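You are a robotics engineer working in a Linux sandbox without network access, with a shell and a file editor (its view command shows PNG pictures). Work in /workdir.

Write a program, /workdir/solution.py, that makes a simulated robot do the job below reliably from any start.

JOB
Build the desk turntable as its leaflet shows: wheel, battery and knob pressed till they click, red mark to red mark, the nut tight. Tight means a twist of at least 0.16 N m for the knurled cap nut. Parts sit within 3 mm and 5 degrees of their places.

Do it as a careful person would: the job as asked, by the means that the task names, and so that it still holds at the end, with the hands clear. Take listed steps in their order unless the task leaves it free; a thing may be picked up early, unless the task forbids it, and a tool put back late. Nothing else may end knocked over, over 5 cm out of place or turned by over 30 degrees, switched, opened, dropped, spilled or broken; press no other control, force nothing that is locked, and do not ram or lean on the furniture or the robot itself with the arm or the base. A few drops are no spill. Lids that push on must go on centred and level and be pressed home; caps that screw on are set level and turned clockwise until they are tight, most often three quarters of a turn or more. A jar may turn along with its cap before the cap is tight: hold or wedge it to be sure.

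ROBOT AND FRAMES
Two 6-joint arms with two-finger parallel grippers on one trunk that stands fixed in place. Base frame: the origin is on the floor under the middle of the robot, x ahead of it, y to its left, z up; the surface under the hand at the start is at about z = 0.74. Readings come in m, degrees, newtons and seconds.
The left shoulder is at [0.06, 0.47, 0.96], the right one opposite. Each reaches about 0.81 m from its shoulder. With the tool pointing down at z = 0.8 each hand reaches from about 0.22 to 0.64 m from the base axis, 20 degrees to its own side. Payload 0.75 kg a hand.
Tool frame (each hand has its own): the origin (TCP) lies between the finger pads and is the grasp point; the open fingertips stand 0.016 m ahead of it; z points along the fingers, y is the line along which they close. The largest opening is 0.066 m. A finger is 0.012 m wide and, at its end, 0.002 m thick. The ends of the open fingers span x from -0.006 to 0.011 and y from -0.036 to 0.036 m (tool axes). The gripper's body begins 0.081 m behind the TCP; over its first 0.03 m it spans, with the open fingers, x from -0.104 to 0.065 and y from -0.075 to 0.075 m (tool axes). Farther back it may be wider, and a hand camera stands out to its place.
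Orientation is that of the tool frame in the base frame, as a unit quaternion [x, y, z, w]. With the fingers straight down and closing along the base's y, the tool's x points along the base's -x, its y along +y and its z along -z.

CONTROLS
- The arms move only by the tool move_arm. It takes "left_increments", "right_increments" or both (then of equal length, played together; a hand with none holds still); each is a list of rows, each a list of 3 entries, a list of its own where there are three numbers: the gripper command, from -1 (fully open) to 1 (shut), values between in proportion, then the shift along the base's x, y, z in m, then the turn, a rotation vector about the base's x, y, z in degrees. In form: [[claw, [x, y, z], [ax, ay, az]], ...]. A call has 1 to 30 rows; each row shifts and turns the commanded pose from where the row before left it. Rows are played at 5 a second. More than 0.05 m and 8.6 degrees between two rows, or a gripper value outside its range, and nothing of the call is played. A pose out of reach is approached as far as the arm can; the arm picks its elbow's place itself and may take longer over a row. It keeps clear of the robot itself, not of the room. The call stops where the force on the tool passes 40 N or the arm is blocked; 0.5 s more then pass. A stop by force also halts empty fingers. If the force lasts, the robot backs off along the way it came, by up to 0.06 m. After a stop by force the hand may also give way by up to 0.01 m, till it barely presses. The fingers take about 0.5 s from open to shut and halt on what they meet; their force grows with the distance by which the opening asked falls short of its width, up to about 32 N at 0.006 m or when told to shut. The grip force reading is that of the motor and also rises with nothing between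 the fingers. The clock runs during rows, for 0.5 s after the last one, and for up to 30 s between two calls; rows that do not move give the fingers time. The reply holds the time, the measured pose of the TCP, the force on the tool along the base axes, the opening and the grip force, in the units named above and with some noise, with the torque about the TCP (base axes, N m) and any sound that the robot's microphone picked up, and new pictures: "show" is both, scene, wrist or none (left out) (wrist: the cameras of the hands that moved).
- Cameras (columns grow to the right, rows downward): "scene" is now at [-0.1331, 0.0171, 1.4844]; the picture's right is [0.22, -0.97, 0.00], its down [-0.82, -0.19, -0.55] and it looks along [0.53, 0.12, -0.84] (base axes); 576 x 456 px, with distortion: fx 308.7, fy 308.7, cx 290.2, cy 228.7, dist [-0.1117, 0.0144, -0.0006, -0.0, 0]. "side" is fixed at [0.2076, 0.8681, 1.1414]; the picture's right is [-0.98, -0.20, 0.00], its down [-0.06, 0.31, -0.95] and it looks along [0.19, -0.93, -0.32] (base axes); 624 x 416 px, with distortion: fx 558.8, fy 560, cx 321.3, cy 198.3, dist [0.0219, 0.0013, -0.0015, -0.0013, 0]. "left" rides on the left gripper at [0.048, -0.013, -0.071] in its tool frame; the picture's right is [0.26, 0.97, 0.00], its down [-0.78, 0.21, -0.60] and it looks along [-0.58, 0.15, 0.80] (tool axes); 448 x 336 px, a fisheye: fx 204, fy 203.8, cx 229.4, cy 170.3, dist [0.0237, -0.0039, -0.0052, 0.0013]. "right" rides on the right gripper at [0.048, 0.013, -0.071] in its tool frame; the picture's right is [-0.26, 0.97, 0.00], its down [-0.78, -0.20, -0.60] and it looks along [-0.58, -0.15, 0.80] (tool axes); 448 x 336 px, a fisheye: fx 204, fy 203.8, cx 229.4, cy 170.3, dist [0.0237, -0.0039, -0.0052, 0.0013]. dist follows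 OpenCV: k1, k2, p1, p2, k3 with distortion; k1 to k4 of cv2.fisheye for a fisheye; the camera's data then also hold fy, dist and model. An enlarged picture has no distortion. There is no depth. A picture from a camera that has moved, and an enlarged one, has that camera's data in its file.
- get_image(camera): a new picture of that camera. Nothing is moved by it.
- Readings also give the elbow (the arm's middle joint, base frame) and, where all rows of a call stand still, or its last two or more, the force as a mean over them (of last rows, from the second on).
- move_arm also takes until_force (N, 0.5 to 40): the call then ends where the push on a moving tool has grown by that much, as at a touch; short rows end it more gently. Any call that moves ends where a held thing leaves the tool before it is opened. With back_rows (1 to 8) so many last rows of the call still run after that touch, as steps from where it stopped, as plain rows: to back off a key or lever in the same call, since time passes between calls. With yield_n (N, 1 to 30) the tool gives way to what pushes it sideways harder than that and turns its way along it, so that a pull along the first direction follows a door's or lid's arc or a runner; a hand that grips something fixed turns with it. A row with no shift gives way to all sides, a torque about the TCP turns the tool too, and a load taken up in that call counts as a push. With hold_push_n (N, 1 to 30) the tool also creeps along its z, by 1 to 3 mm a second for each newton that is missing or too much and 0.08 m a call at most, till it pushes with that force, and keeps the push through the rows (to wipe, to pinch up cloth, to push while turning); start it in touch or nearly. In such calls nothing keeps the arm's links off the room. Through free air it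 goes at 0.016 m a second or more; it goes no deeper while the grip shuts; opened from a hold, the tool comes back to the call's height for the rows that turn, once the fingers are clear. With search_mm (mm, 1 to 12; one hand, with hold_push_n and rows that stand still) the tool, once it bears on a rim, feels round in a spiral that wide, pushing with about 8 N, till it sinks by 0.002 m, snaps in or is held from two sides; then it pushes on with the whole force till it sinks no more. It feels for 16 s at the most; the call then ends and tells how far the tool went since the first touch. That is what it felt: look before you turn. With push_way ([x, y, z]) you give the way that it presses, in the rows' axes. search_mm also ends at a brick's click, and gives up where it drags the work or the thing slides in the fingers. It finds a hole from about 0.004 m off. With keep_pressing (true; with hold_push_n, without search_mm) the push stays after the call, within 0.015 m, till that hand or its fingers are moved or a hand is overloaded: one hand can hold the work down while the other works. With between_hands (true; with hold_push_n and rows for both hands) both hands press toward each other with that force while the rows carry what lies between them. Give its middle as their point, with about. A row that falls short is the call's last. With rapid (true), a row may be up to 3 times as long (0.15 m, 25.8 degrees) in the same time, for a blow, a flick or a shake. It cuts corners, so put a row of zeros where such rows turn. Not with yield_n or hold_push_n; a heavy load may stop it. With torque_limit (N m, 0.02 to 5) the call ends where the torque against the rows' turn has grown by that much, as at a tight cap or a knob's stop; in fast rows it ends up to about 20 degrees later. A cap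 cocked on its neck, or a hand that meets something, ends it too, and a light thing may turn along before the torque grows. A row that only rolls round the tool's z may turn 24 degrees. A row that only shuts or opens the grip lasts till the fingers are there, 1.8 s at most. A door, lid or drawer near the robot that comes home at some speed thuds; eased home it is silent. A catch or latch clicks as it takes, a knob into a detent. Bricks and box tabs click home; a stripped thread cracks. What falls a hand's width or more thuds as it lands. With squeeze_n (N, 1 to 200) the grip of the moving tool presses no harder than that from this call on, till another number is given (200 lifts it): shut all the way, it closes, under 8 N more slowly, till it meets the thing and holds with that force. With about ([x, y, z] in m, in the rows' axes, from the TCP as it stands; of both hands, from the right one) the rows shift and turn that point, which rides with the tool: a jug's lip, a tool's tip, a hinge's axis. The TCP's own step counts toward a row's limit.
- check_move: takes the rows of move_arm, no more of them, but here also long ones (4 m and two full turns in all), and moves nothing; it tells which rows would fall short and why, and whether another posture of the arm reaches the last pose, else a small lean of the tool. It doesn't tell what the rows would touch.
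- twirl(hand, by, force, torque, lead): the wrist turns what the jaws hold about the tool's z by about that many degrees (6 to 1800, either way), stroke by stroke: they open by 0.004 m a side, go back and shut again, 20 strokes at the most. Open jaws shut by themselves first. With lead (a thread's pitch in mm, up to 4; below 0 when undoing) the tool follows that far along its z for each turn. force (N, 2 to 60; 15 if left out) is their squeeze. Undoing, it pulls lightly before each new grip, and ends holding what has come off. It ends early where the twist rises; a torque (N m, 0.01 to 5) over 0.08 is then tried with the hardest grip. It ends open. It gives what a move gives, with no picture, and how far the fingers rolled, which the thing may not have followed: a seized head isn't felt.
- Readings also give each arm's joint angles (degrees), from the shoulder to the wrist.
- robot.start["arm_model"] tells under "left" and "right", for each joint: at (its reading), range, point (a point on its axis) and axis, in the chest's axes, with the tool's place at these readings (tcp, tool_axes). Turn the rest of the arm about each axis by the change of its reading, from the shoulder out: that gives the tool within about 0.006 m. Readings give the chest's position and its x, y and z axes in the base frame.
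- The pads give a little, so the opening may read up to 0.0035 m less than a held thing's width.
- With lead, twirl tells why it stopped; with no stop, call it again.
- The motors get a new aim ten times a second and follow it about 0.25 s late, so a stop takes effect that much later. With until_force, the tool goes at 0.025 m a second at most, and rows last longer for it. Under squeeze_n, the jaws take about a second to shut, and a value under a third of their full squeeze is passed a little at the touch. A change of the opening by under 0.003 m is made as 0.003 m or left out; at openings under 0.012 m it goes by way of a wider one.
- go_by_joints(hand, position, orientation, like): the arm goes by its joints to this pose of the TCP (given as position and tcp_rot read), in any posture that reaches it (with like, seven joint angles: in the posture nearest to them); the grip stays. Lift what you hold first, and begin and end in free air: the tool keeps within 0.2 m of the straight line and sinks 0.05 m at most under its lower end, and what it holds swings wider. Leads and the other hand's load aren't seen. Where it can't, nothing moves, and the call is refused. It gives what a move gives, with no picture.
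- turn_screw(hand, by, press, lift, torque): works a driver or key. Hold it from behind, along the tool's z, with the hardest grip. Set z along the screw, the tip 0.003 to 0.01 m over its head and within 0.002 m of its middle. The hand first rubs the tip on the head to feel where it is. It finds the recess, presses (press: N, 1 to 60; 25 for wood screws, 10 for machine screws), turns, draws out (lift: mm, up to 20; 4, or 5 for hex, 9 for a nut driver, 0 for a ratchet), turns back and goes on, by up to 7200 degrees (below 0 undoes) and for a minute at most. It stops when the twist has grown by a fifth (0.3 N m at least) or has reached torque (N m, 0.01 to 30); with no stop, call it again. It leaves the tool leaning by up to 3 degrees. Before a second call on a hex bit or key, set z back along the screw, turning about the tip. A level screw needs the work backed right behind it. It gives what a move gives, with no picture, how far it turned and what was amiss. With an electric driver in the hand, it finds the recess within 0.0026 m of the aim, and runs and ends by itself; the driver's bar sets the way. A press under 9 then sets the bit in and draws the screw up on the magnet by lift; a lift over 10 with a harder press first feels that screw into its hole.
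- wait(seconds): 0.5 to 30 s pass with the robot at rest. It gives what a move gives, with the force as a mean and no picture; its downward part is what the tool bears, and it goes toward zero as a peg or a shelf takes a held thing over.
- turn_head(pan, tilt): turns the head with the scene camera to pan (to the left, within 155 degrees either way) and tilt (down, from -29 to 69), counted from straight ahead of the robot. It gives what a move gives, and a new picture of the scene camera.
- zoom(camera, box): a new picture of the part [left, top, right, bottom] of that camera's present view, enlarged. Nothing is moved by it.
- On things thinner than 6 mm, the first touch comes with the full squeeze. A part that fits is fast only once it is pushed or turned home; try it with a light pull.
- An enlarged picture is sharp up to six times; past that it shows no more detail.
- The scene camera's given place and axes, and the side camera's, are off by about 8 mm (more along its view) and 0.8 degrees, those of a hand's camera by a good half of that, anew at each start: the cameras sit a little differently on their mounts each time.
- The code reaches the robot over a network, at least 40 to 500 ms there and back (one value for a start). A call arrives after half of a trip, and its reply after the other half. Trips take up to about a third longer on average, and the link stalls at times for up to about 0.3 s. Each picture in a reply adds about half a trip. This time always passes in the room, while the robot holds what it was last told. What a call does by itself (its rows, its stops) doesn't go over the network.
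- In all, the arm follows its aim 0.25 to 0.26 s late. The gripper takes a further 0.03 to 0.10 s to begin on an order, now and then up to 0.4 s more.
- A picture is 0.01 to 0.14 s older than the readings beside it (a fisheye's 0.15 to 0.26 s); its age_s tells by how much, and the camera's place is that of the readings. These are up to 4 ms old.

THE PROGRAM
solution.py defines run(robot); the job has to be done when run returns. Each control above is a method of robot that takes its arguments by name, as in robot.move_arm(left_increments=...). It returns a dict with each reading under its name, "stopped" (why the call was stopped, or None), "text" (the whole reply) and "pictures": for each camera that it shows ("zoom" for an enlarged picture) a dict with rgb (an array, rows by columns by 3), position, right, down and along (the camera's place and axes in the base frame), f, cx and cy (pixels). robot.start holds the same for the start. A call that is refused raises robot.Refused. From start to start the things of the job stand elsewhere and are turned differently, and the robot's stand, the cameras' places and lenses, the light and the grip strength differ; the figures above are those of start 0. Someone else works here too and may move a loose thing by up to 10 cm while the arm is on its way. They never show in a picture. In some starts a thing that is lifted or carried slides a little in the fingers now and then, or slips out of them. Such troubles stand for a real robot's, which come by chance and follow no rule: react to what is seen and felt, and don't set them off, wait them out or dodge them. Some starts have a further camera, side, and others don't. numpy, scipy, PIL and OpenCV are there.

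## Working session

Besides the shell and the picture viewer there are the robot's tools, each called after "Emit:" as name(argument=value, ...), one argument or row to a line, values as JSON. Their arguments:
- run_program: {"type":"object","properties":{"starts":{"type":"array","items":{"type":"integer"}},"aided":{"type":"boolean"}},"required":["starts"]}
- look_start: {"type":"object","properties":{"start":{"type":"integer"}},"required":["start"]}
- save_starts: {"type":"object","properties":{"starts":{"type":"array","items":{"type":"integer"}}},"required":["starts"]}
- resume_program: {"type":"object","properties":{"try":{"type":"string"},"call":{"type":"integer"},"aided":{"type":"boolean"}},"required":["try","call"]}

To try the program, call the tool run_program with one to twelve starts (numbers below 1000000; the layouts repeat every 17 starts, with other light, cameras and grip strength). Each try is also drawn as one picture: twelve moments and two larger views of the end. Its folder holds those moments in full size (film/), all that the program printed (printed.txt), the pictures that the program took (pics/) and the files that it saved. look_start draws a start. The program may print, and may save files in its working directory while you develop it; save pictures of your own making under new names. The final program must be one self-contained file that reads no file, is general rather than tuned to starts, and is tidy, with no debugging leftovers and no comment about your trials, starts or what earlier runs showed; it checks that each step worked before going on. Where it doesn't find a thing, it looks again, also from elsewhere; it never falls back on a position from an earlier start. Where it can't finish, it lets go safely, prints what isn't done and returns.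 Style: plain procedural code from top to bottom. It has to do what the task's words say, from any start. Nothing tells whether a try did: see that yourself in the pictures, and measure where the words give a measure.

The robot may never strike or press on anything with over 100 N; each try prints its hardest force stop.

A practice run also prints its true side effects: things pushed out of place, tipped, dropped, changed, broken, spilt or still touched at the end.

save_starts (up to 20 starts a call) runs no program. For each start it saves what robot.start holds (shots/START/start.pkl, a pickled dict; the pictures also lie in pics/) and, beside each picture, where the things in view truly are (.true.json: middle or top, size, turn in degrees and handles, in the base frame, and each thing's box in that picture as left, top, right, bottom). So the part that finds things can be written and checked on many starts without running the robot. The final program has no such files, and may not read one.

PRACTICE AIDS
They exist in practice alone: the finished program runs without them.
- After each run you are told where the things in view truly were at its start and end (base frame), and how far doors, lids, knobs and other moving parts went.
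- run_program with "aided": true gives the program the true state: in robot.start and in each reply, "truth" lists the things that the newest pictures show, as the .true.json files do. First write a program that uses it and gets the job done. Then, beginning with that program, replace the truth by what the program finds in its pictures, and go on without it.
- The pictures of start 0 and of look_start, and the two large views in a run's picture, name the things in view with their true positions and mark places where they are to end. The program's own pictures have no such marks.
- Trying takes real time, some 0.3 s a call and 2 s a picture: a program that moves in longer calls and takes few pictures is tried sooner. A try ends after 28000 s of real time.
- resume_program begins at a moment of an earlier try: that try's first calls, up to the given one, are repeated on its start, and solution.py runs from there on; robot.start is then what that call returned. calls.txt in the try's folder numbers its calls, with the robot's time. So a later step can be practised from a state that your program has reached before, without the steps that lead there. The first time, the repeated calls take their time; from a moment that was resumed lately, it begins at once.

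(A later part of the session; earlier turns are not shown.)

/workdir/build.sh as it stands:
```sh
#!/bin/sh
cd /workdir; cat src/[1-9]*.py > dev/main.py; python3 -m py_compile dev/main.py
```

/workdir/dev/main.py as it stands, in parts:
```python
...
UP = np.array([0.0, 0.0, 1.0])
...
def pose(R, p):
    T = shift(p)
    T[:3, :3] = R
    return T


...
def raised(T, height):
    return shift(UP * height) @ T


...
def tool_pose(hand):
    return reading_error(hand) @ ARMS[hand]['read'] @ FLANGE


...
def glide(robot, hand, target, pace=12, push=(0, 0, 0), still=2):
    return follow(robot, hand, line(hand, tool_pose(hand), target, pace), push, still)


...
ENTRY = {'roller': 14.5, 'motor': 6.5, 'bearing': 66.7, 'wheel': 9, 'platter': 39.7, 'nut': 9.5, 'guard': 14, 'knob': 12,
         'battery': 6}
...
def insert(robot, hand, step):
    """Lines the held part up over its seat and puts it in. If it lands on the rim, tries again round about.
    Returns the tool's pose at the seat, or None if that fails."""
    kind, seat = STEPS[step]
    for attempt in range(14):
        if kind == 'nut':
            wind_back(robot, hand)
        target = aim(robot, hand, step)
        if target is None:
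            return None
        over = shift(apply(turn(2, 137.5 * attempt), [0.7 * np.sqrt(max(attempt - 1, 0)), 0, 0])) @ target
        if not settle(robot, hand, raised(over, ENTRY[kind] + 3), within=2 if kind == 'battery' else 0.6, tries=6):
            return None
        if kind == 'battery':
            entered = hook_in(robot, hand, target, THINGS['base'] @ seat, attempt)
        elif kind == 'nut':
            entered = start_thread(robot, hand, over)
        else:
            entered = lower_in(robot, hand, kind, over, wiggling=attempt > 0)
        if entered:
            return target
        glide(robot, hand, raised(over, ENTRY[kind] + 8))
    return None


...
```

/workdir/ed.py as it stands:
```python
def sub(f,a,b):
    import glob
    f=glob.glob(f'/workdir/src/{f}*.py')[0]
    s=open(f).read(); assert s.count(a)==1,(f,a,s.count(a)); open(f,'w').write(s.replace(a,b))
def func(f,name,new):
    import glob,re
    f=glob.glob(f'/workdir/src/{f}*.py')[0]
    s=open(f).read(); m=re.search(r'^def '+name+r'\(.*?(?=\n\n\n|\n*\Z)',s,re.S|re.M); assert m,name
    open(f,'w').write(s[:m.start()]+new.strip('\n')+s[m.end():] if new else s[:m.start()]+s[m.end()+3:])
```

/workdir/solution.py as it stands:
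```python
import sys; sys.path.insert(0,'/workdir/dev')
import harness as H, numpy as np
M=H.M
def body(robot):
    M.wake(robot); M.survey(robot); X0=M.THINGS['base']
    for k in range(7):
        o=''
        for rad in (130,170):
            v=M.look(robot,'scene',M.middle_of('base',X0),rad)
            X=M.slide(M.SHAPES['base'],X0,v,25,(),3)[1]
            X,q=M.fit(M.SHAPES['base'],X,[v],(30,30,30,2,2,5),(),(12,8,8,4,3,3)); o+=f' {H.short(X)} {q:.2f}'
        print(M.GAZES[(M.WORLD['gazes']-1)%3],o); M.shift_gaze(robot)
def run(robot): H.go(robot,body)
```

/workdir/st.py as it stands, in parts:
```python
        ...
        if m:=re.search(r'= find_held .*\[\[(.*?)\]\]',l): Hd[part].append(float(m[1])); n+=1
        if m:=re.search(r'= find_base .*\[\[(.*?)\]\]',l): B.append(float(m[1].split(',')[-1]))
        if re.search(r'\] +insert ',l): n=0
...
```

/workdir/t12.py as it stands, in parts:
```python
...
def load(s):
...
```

```bash
cd /workdir && sed -i "s/float(m\[1\].split(',')\[-1\])/float(m[1].split(',')[-1].strip(' ['))/" st.py && python3 st.py 029 | cut -c1-250; W=150 ./lg 029_start72 680 720 "" | grep -v "glide\|set_jaws\|settle\|travel" | head -30;  W=330 ./lg 029_start84 492 511 "" | grep -v "set_jaws" | head -16
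```

```text
inspect
  guard 32 [-0.48 -0.48 -0.48 -0.47 -0.46 -0.44 -0.44 -0.44] 0.19
  wheel 10 [0.77 0.77 0.78 0.79 0.81 0.82 0.83 0.84] 0.815
  motor 64 [-0.88 -0.85 -0.64 -0.57 -0.57 -0.56 -0.52 -0.49] 0.735
  base 7 [0.71 0.71 0.72 0.77 0.78 0.78 0.8 ] 0.77
  roller 30 [0.53 0.64 0.64 0.67 0.67 0.68 0.69 0.69] 0.755
  bearing 13 [0.72 0.75 0.76 0.76 0.76 0.78 0.78 0.8 ] 0.78
  platter 16 [0.75 0.8  0.81 0.85 0.89 0.89 0.89 0.89] 0.89
  nut 15 [0.69 0.73 0.78 0.79 0.83 0.83 0.83 0.83] 0.83
  knob 11 [-0.07  0.7   0.76  0.82  0.82  0.83  0.85  0.87] 0.83
  battery 18 [0.62 0.64 0.68 0.69 0.7  0.71 0.71 0.71] 0.73
held
  guard 20 [0.66 0.67 0.68 0.68 0.7  0.7 ] 0.725
  wheel 11 [0.72 0.72 0.73 0.74 0.76 0.77] 0.77
  motor 20 [0.57 0.58 0.67 0.7  0.71 0.72] 0.72
  roller 30 [0.74 0.77 0.77 0.78 0.78 0.78] 0.83
  bearing 10 [0.72 0.81 0.82 0.82 0.83 0.84] 0.835
  platter 13 [0.69 0.69 0.7  0.72 0.72 0.74] 0.74
  nut 59 [0.67 0.7  0.71 0.71 0.71 0.72] 0.77
  knob 15 [0.77 0.8  0.8  0.8  0.8  0.83] 0.84
  battery 11 [0.64 0.64 0.65 0.66 0.75 0.77] 0.77
base [0.39 0.43 0.47 0.48 0.53 0.57 0.6  0.62 0.62 0.63] 0.73
seat
  roller 39 q 0.58 xy [0.76 0.8  1.21] z [-1.   -0.4   0.1   0.92  1.5 ] ang [2.   2.23 2.3 ]
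  motor 7 q 0.76 xy [0.7  1.35 1.58] z [-1.6  -1.54 -1.2  -0.1   0.5 ] ang [4.74 4.84 5.15]
  bearing 12 q 0.83 xy [0.67 0.71 0.72] z [-1.5  -1.15  0.2   0.58  0.8 ] ang [0.95 1.08 1.41]
  platter 6 q 0.82 xy [0.41 0.45 0.45] z [-0.9  -0.85 -0.5  -0.1   0.1 ] ang [0.32 0.36 0.51]
  guard 10 q 0.67 xy [0.41 0.45 0.58] z [-1.3  -0.76 -0.15  0.01  0.1 ] ang [1.41 1.5  1.66]
pecks
  roller {1: 20, 2: 1}
  motor {1: 3, 2: 2, 8: 1}
  bearing {1: 3, 2: 3}
  wheel {1: 5, 2: 1}
  platter {-1: 2, 1: 3, 2: 3}
  nut {-2: 1, 1: 6}
  guard {-1: 2, 1: 3, 2: 2}
  knob {1: 1, 2: 3, 3: 1}
  battery {1: 5}
680 survey missing ['battery']
684 survey missing []
684 look_around 
684 look_around 
684 plan battery -> {hand=right width=50 pick=<425.6,-38.1,786.5 t12.3 y-66> put=<429.4,-37.6,776.9 t7.4 y-66> place=None cost=0.90} 
684 advance battery 10
684 pick battery <429.8,-38.6,747.7 t0.1 y-66> None
684 plan battery None -> {hand=right width=50 pick=<425.6,-38.1,786.5 t12.3 y-66> put=<429.4,-37.6,776.9 t7.4 y-66> place=None cost=0.90} 
687 inspect battery -> 3.27 [[0.82, 0.62]] <433.4,-38.0,757.7 t10.7 y-69> MID[431. -39. 772.] TRUE[([434, -39, 767], 9)]
692 pick -> {hand=right width=50 pick=<428.3,-39.7,783.1 t14.0 y-68> put=<429.4,-37.6,776.9 t7.4 y-66> place=None cost=0.90 pose=<433.4,-38.0,754.4 t1
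694 mount 10
694 insert 10
695 find_held [[0.79]] [ 5.2 0.8 32.4] z[ -8.8 -1.8 -56.6] w49.6
696 find_base <100.0,25.0,8.0 t0.0 y0> False -> . [[0.73]] <364.4,42.5,739.9 t0.5 y-67>
697 hook_in <427.1,-39.1,780.6 t8.8 y-69> <427.2,-39.3,747.8 t0.5 y-67> 0
702 heard snap
703 press 15 err[ 0.4 -0.5 -1. 0.2 -0. 0.3] F[-0.6 -0.2 -1.1]
703 hook_in 
703 insert -> <427.1,-39.1,780.6 t8.8 y-69> 
705 click_home 10 2
705 click_home 
705 mount 
705 advance 
705 audit 
709 find_base <50.0,0.0,14.0 t0.0 y0> -> . [[0.69]] <365.1,37.7,740.6 t0.6 y-67>
709 check_seat 8 -> (<385.2,-8.5,754.6 t1.3 y-66> True) [[0.73]] [-0. 0.2 -0.1 -0.8 -1. 0.5]
709 audit 
492 find_base <-45.0,0.0,71.5 t0.0 y0> False -> . [[0.7]] <350.3,-133.3,739.3 t1.4 y-83>
493 glide err[ 0.5 1. 1.5 0.2 -0.3 -0. ] F[1.9 2.4 1.5]
494 glide err[-1.3 -0.6 -0.9 0.1 0.1 -0.2] F[1.2 1.9 1.8]
495 glide err[-0.6 0.3 -0.4 -0.2 0.2 0.2] F[-4.6 -5.6 0.4]
496 glide err[ 0.2 0.6 -1.4 0.2 -0. 0.2] F[ 4.5 7.3 -1.7]
497 glide err[-0.7 -0.5 -0.8 -0.2 0.2 0.1] F[ 0. -0.2 -3.9]
498 glide err[ 0.7 1. -0. 0.3 -0.2 0.1] F[ 4.1 5.9 -1.5]
498 settle err[ 0.7 1. -0. 0.3 -0.2 0.1] F[ 4.1 5.9 -1.5]
498 start_thread <342.7,-89.5,829.8 t1.4 y32>
499 glide err[ 0.1 -1.1 2.5 0. -0.3 -0. ] F[-1.1 -2. 8.7]
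500 roll 319.13 12 -> . q159.9 T0.04 w26.9 z80.7
500 start_thread -> False 
501 <<  row 5 (row 5: joint 6 at its end (1 is at the shoulder); short by 0.001 m and 5.0 degrees)
501 glide err[ 1.4 -0.5 -4.3 0.1 -0.1 25.4] F[-1.3 -0.9 -4.2]
502 roll -334.56 23 -> . q-158.7 T0.0 w26.9 z88.0
503 find_held [[0.77]] [ 0.5 0. 18.7] z[ -0.1 -0.2 -57.3] w26.9
```

```bash
cd /workdir && W=200 ./lg 029_start78 236 252 "" | grep -v "glide\|set_jaws\|settle\|travel" | head -24; W=200 ./lg 029_start72 220 252 "plan|make_room|inspect|advance" | head; ./mo 3 0.9 runs/029_start78/ov/024[0-9]_inspect.jpg runs/029_start72/ov/024[0-9]_inspect.jpg | head
```

```text
236 advance 
241 survey missing []
241 plan motor 
241 make_room motor <40.3,0.0,7.5 t0.0 y0>
241 examine motor
243 inspect motor -> 1.80 [[0.8, 0.83, 0.71, 0.88]] <408.3,162.6,755.0 t90.0 y-38> MID[421. 178. 755.] TRUE[([425, 176, 754], 90)]
243 examine 
243 plan motor -> {hand=left width=28 pick=<420.2,177.4,766.3 t7.6 y-129> put=<317.5,114.8,765.2 t7.5 y120> place=<308.0,131.3,754.0 t90.0 y-60> cost=12.15} 
243 advance motor 3
243 pick motor <385.9,-111.6,748.0 t0.4 y-60> None
243 plan motor None -> {hand=left width=28 pick=<420.2,177.4,766.3 t7.6 y-129> put=<317.5,114.8,765.2 t7.5 y120> place=<308.0,131.3,754.0 t90.0 y-60> cost=12.15} 
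245 inspect motor -> 1.42 [[0.84, 0.95, 0.76, 0.94]] <408.9,163.5,755.0 t89.5 y-18> MID[422. 179. 755.] TRUE[([425, 176, 754], 90)]
245 plan motor None -> {hand=left width=28 pick=<417.2,173.7,765.3 t38.0 y-129> put=<478.0,20.7,764.2 t37.5 y90> place=<478.0,34.0,754.0 t90.0 y-90> cost=13.65} 
247 inspect motor -> 1.13 [[0.76, 0.9, 0.75, 0.12]] <408.1,163.7,755.3 t87.8 y-115> MID[421. 179. 754.] TRUE[([425, 176, 754], 90)]
247 plan motor None 
247 pick 
247 advance 
247 make_room 
251 survey missing []
251 plan motor 
251 make_room motor <40.3,0.0,7.5 t0.0 y0>
251 examine motor
221 plan roller 2 
221 plan roller 3 -> {hand=left width=24 pick=<464.5,106.0,763.0 t0.0 y-180> put=<388.7,58.6,780.9 t0.1 y-176> place=None cost=0.09} 
221 advance roller 3 1
221 plan roller 3 None -> {hand=left width=24 pick=<464.5,106.0,763.0 t0.0 y-180> put=<388.7,58.6,780.9 t0.1 y-176> place=None cost=0.09} 
223 inspect roller 3 -> 2.45 [[0.82, 1.0, 0.71]] <462.7,108.0,752.7 t89.7 y-68>
240 advance 
244 plan roller 2 
244 make_room roller 2 <-20.0,-43.3,29.5 t90.0 y-60>
246 inspect roller 2 -> 3.96 [[0.6, 0.53]] <612.6,175.6,759.3 t90.0 y47>
246 plan roller 2 -> {hand=left width=24 pick=<612.7,179.0,770.1 t26.8 y150> put=<315.3,12.7,780.7 t22.7 y65> place=None cost=3.23} 
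```

View /workdir/v/a.png

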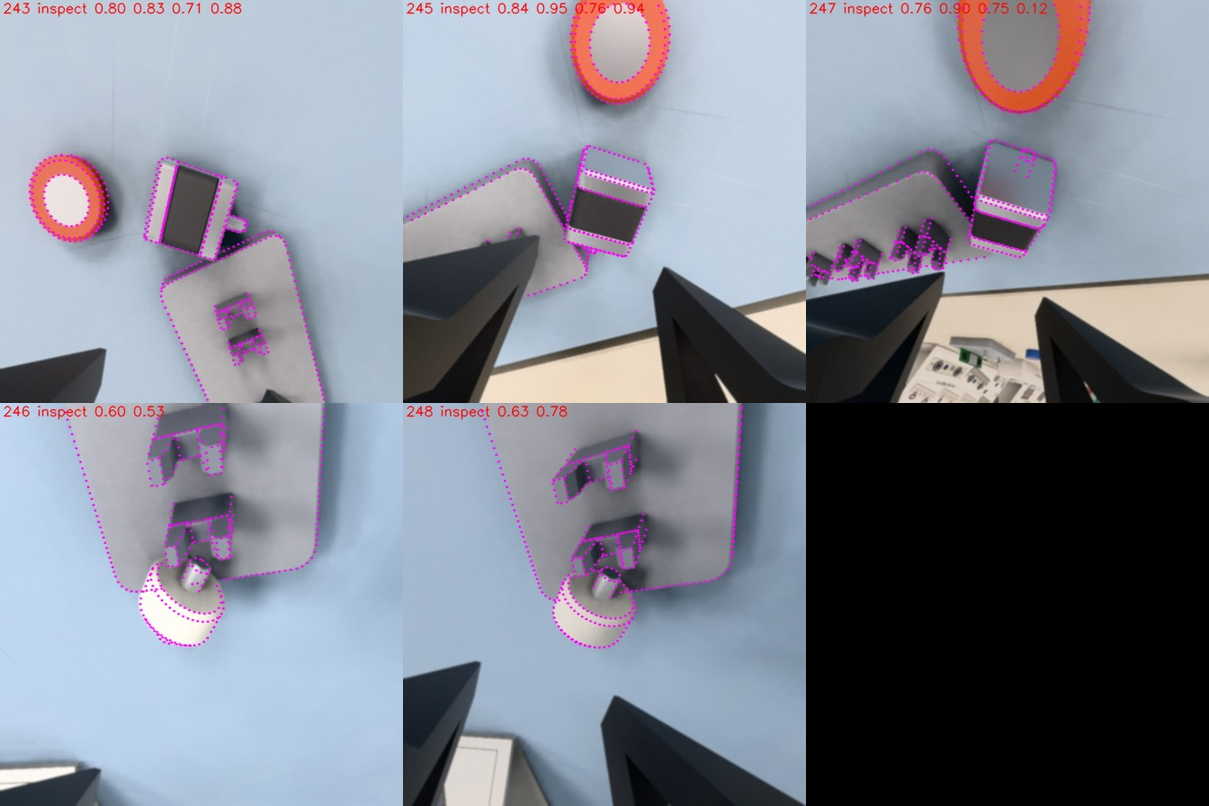

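```bash
cd /workdir && grep -H "check_seat [a-z]* 3 \|check_seat 3" runs/029_start*/log.txt runs/027_start*/log.txt | sed -E 's/runs\/(.*)\/log.txt:\[ *([0-9]+) [^]]*\] *= check_seat/\1 \2/' | cut -c1-130; python3 - <<'E'
import pickle,glob
for run in sorted(glob.glob('/workdir/runs/02[79]_start*')):
    f=open(run+'/replies.pkl','rb'); T={}; o=[]
    while True:
        try: c,n,k,r=pickle.load(f)
        except EOFError: break
        for t in r.get('truth') or []:
            if t['name']=='stepper motor' and abs(t['centre'][2]-0.768)<0.004 and (not o or o[-1][1:]!=(t['centre'][2],t['tilt'])): o.append((c,t['centre'][2],t['tilt']))
    print(run[-11:],o[-4:])
E
```

```text
029_start72 295 right 3 -> (<386.2,-14.3,748.0 t2.0 y-55> True) [[0.78]] [-0.1  0.3  0.5  0.3 -2.2 -0.3]
029_start76 310 right 3 -> (<472.6,-137.2,746.4 t5.0 y-49> True) [[0.84]] [-0.9  1.  -1.5  3.   3.8 -0.1]
029_start78 436 right 3 -> (<384.2,-111.0,747.0 t5.1 y-60> False) [[0.8]] [-0.9  1.3 -1.6  2.6  4.4  0.6]
029_start78 440 left 3 -> (<386.7,-113.4,745.7 t0.4 y-60> True) [[0.79]] [ 0.3  0.1 -0.5 -0.4 -0.2 -0.4]
029_start79 303 right 3 -> (<382.5,-58.9,746.4 t4.8 y-72> True) [[0.79]] [ 0.7  0.  -1.  -3.3  3.4 -0.1]
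029_start84 345 right 3 -> (<353.7,-169.2,745.6 t1.3 y-84> True) [[0.87]] [-0.   0.  -1.3  0.2  0.8 -0. ]
029_start85 315 right 3 -> (<327.6,-2.5,746.0 t4.3 y-85> True) [[0.76]] [ 0.6 -0.2 -1.2 -1.2  4.   0.3]
029_start87 302 left 3 -> (None False) [[0.27]] 
029_start87 306 right 3 -> (None False) [[0.27]] 
027_start68 338 left 3 -> (<386.2,13.6,747.2 t1.6 y-54> True) [[0.82]] [ 0.4 -0.3  0.   1.5 -1.1 -0.3]
027_start70 286 left 3 -> (<341.7,-29.9,747.7 t1.3 y-93> True) [[0.86]] [-0.3  0.2 -0.1  0.7 -1.3  0.1]
027_start73 229 right 3 -> (<378.9,-170.9,749.2 t1.1 y-92> True) [[0.79]] [-0.7  0.4  1.7 -1.1  0.1 -0.3]
027_start74 259 right 3 -> (<381.1,-16.8,747.8 t1.6 y-56> True) [[0.79]] [-0.6 -0.5  1.1 -1.7 -0.6 -0.5]
027_start75 276 right 3 -> (<388.3,-30.1,748.4 t2.0 y-52> True) [[0.81]] [ 0.1 -0.3 -0.1  0.  -2.1  0.1]
027_start76 300 right 3 -> (<441.7,-143.4,747.5 t1.1 y-48> True) [[0.82]] [ 0.4  0.1 -0.4  0.9 -0.7  0.5]
027_start78 305 left 3 -> (None False) [[0.35]] 
027_start78 309 right 3 -> (None False) [[0.37]] 
027_start78 352 left 3 -> (<367.2,-124.0,761.4 t8.5 y-69> False) [[0.41]] [-1.7  1.3 14.  -8.1 -2.5  2.2]
027_start78 356 right 3 -> (None False) [[0.38]] 
027_start78 443 left 3 -> (<367.7,-123.5,760.9 t7.9 y-69> False) [[0.41]] [-1.2  1.6 13.9 -7.4 -2.6  2.2]
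027_start78 447 right 3 -> (None False) [[0.38]] 
027_start78 507 left 3 -> (None False) [[0.38]] 
027_start78 511 right 3 -> (None False) [[0.36]] 
027_start78 553 left 3 -> (<368.3,-123.5,760.9 t7.5 y-67> False) [[0.42]] [-1.5  0.8 13.8 -6.4 -3.8  5.1]
027_start78 557 right 3 -> (None False) [[0.27]] 
027_start78 637 left 3 -> (None False) [[0.39]] 
027_start78 641 right 3 -> (None False) [[0.34]] 
027_start78 709 left 3 -> (None False) [[0.38]] 
027_start78 713 right 3 -> (None False) [[0.35]] 
027_start79 309 right 3 -> (<401.2,-142.4,745.9 t4.3 y-66> True) [[0.75]] [ 0.7  0.2 -1.4 -2.4  3.3  0.2]
027_start81 286 right 3 -> (<397.3,-49.3,746.0 t4.5 y-61> True) [[0.74]] [ 0.9  0.  -1.4 -3.7  2.7 -0.2]
027_start82 226 right 3 -> (<360.5,57.3,745.6 t2.9 y73> True) [[0.84]] [ 0.7  0.   0.1  1.  -2.7 -1. ]
027_start83 296 right 3 -> (<382.0,-18.8,747.8 t1.8 y-57> True) [[0.75]] [-0.6  0.2  1.4 -1.7  0.4 -0.3]
027_start68 [(331, 0.771, 13), (336, 0.768, 0), (389, 0.771, 1), (390, 0.768, 0)]
027_start70 [(284, 0.768, 0), (340, 0.769, 4), (341, 0.768, 2), (342, 0.768, 0)]
027_start72 [(274, 0.771, 0)]
027_start73 [(224, 0.769, 0), (225, 0.768, 0), (273, 0.768, 1), (274, 0.768, 0)]
027_start74 [(305, 0.768, 1), (306, 0.768, 0), (307, 0.769, 0), (308, 0.768, 0)]
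027_start75 [(319, 0.768, 1), (320, 0.768, 0), (321, 0.769, 0), (322, 0.768, 0)]
027_start76 [(296, 0.768, 1), (298, 0.768, 0), (767, 0.768, 2), (768, 0.768, 0)]
027_start78 [(260, 0.77, 0), (261, 0.769, 90)]
027_start79 [(72, 0.771, 0), (302, 0.769, 1), (304, 0.768, 1), (307, 0.768, 0)]
027_start81 [(280, 0.769, 0), (281, 0.768, 0)]
027_start82 [(203, 0.771, 0), (219, 0.768, 0), (278, 0.768, 1), (279, 0.768, 0)]
027_start83 [(348, 0.768, 1), (349, 0.768, 0), (350, 0.768, 1), (351, 0.768, 0)]
029_start72 [(140, 0.767, 1), (156, 0.77, 1), (288, 0.768, 1), (289, 0.768, 0)]
029_start76 [(306, 0.768, 0), (372, 0.768, 1), (373, 0.768, 2), (374, 0.768, 0)]
029_start78 [(670, 0.768, 1), (673, 0.768, 0), (703, 0.768, 1), (704, 0.768, 0)]
029_start79 [(99, 0.771, 0), (297, 0.768, 0)]
029_start84 [(406, 0.768, 1), (407, 0.768, 3), (408, 0.769, 3), (409, 0.768, 0)]
029_start85 [(135, 0.771, 0), (309, 0.769, 0), (310, 0.768, 0)]
029_start86 []
029_start87 []
```

```bash
cd /workdir && cat > e7.py <<'E'
from ed import *
sub(8,'''        glide(robot, hand, raised(over, ENTRY[kind] + 8))
''','''        glide(robot, hand, pose(tool_pose(hand)[:3, :3], over[:3, 3] + (ENTRY[kind] + 8) * UP))
''')
E
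python3 e7.py; ./build.sh; cp dev/main.py dev/main031.py; cp dev/stub.py solution.py; cat solution.py; du -sh runs; df -h /workdir | tail -1
```

```text
import sys; sys.path.insert(0,'/workdir/dev')
import harness as H
def run(robot): H.go(robot)
19G	runs
/dev/vda        252G   21G   61G  25% /
```

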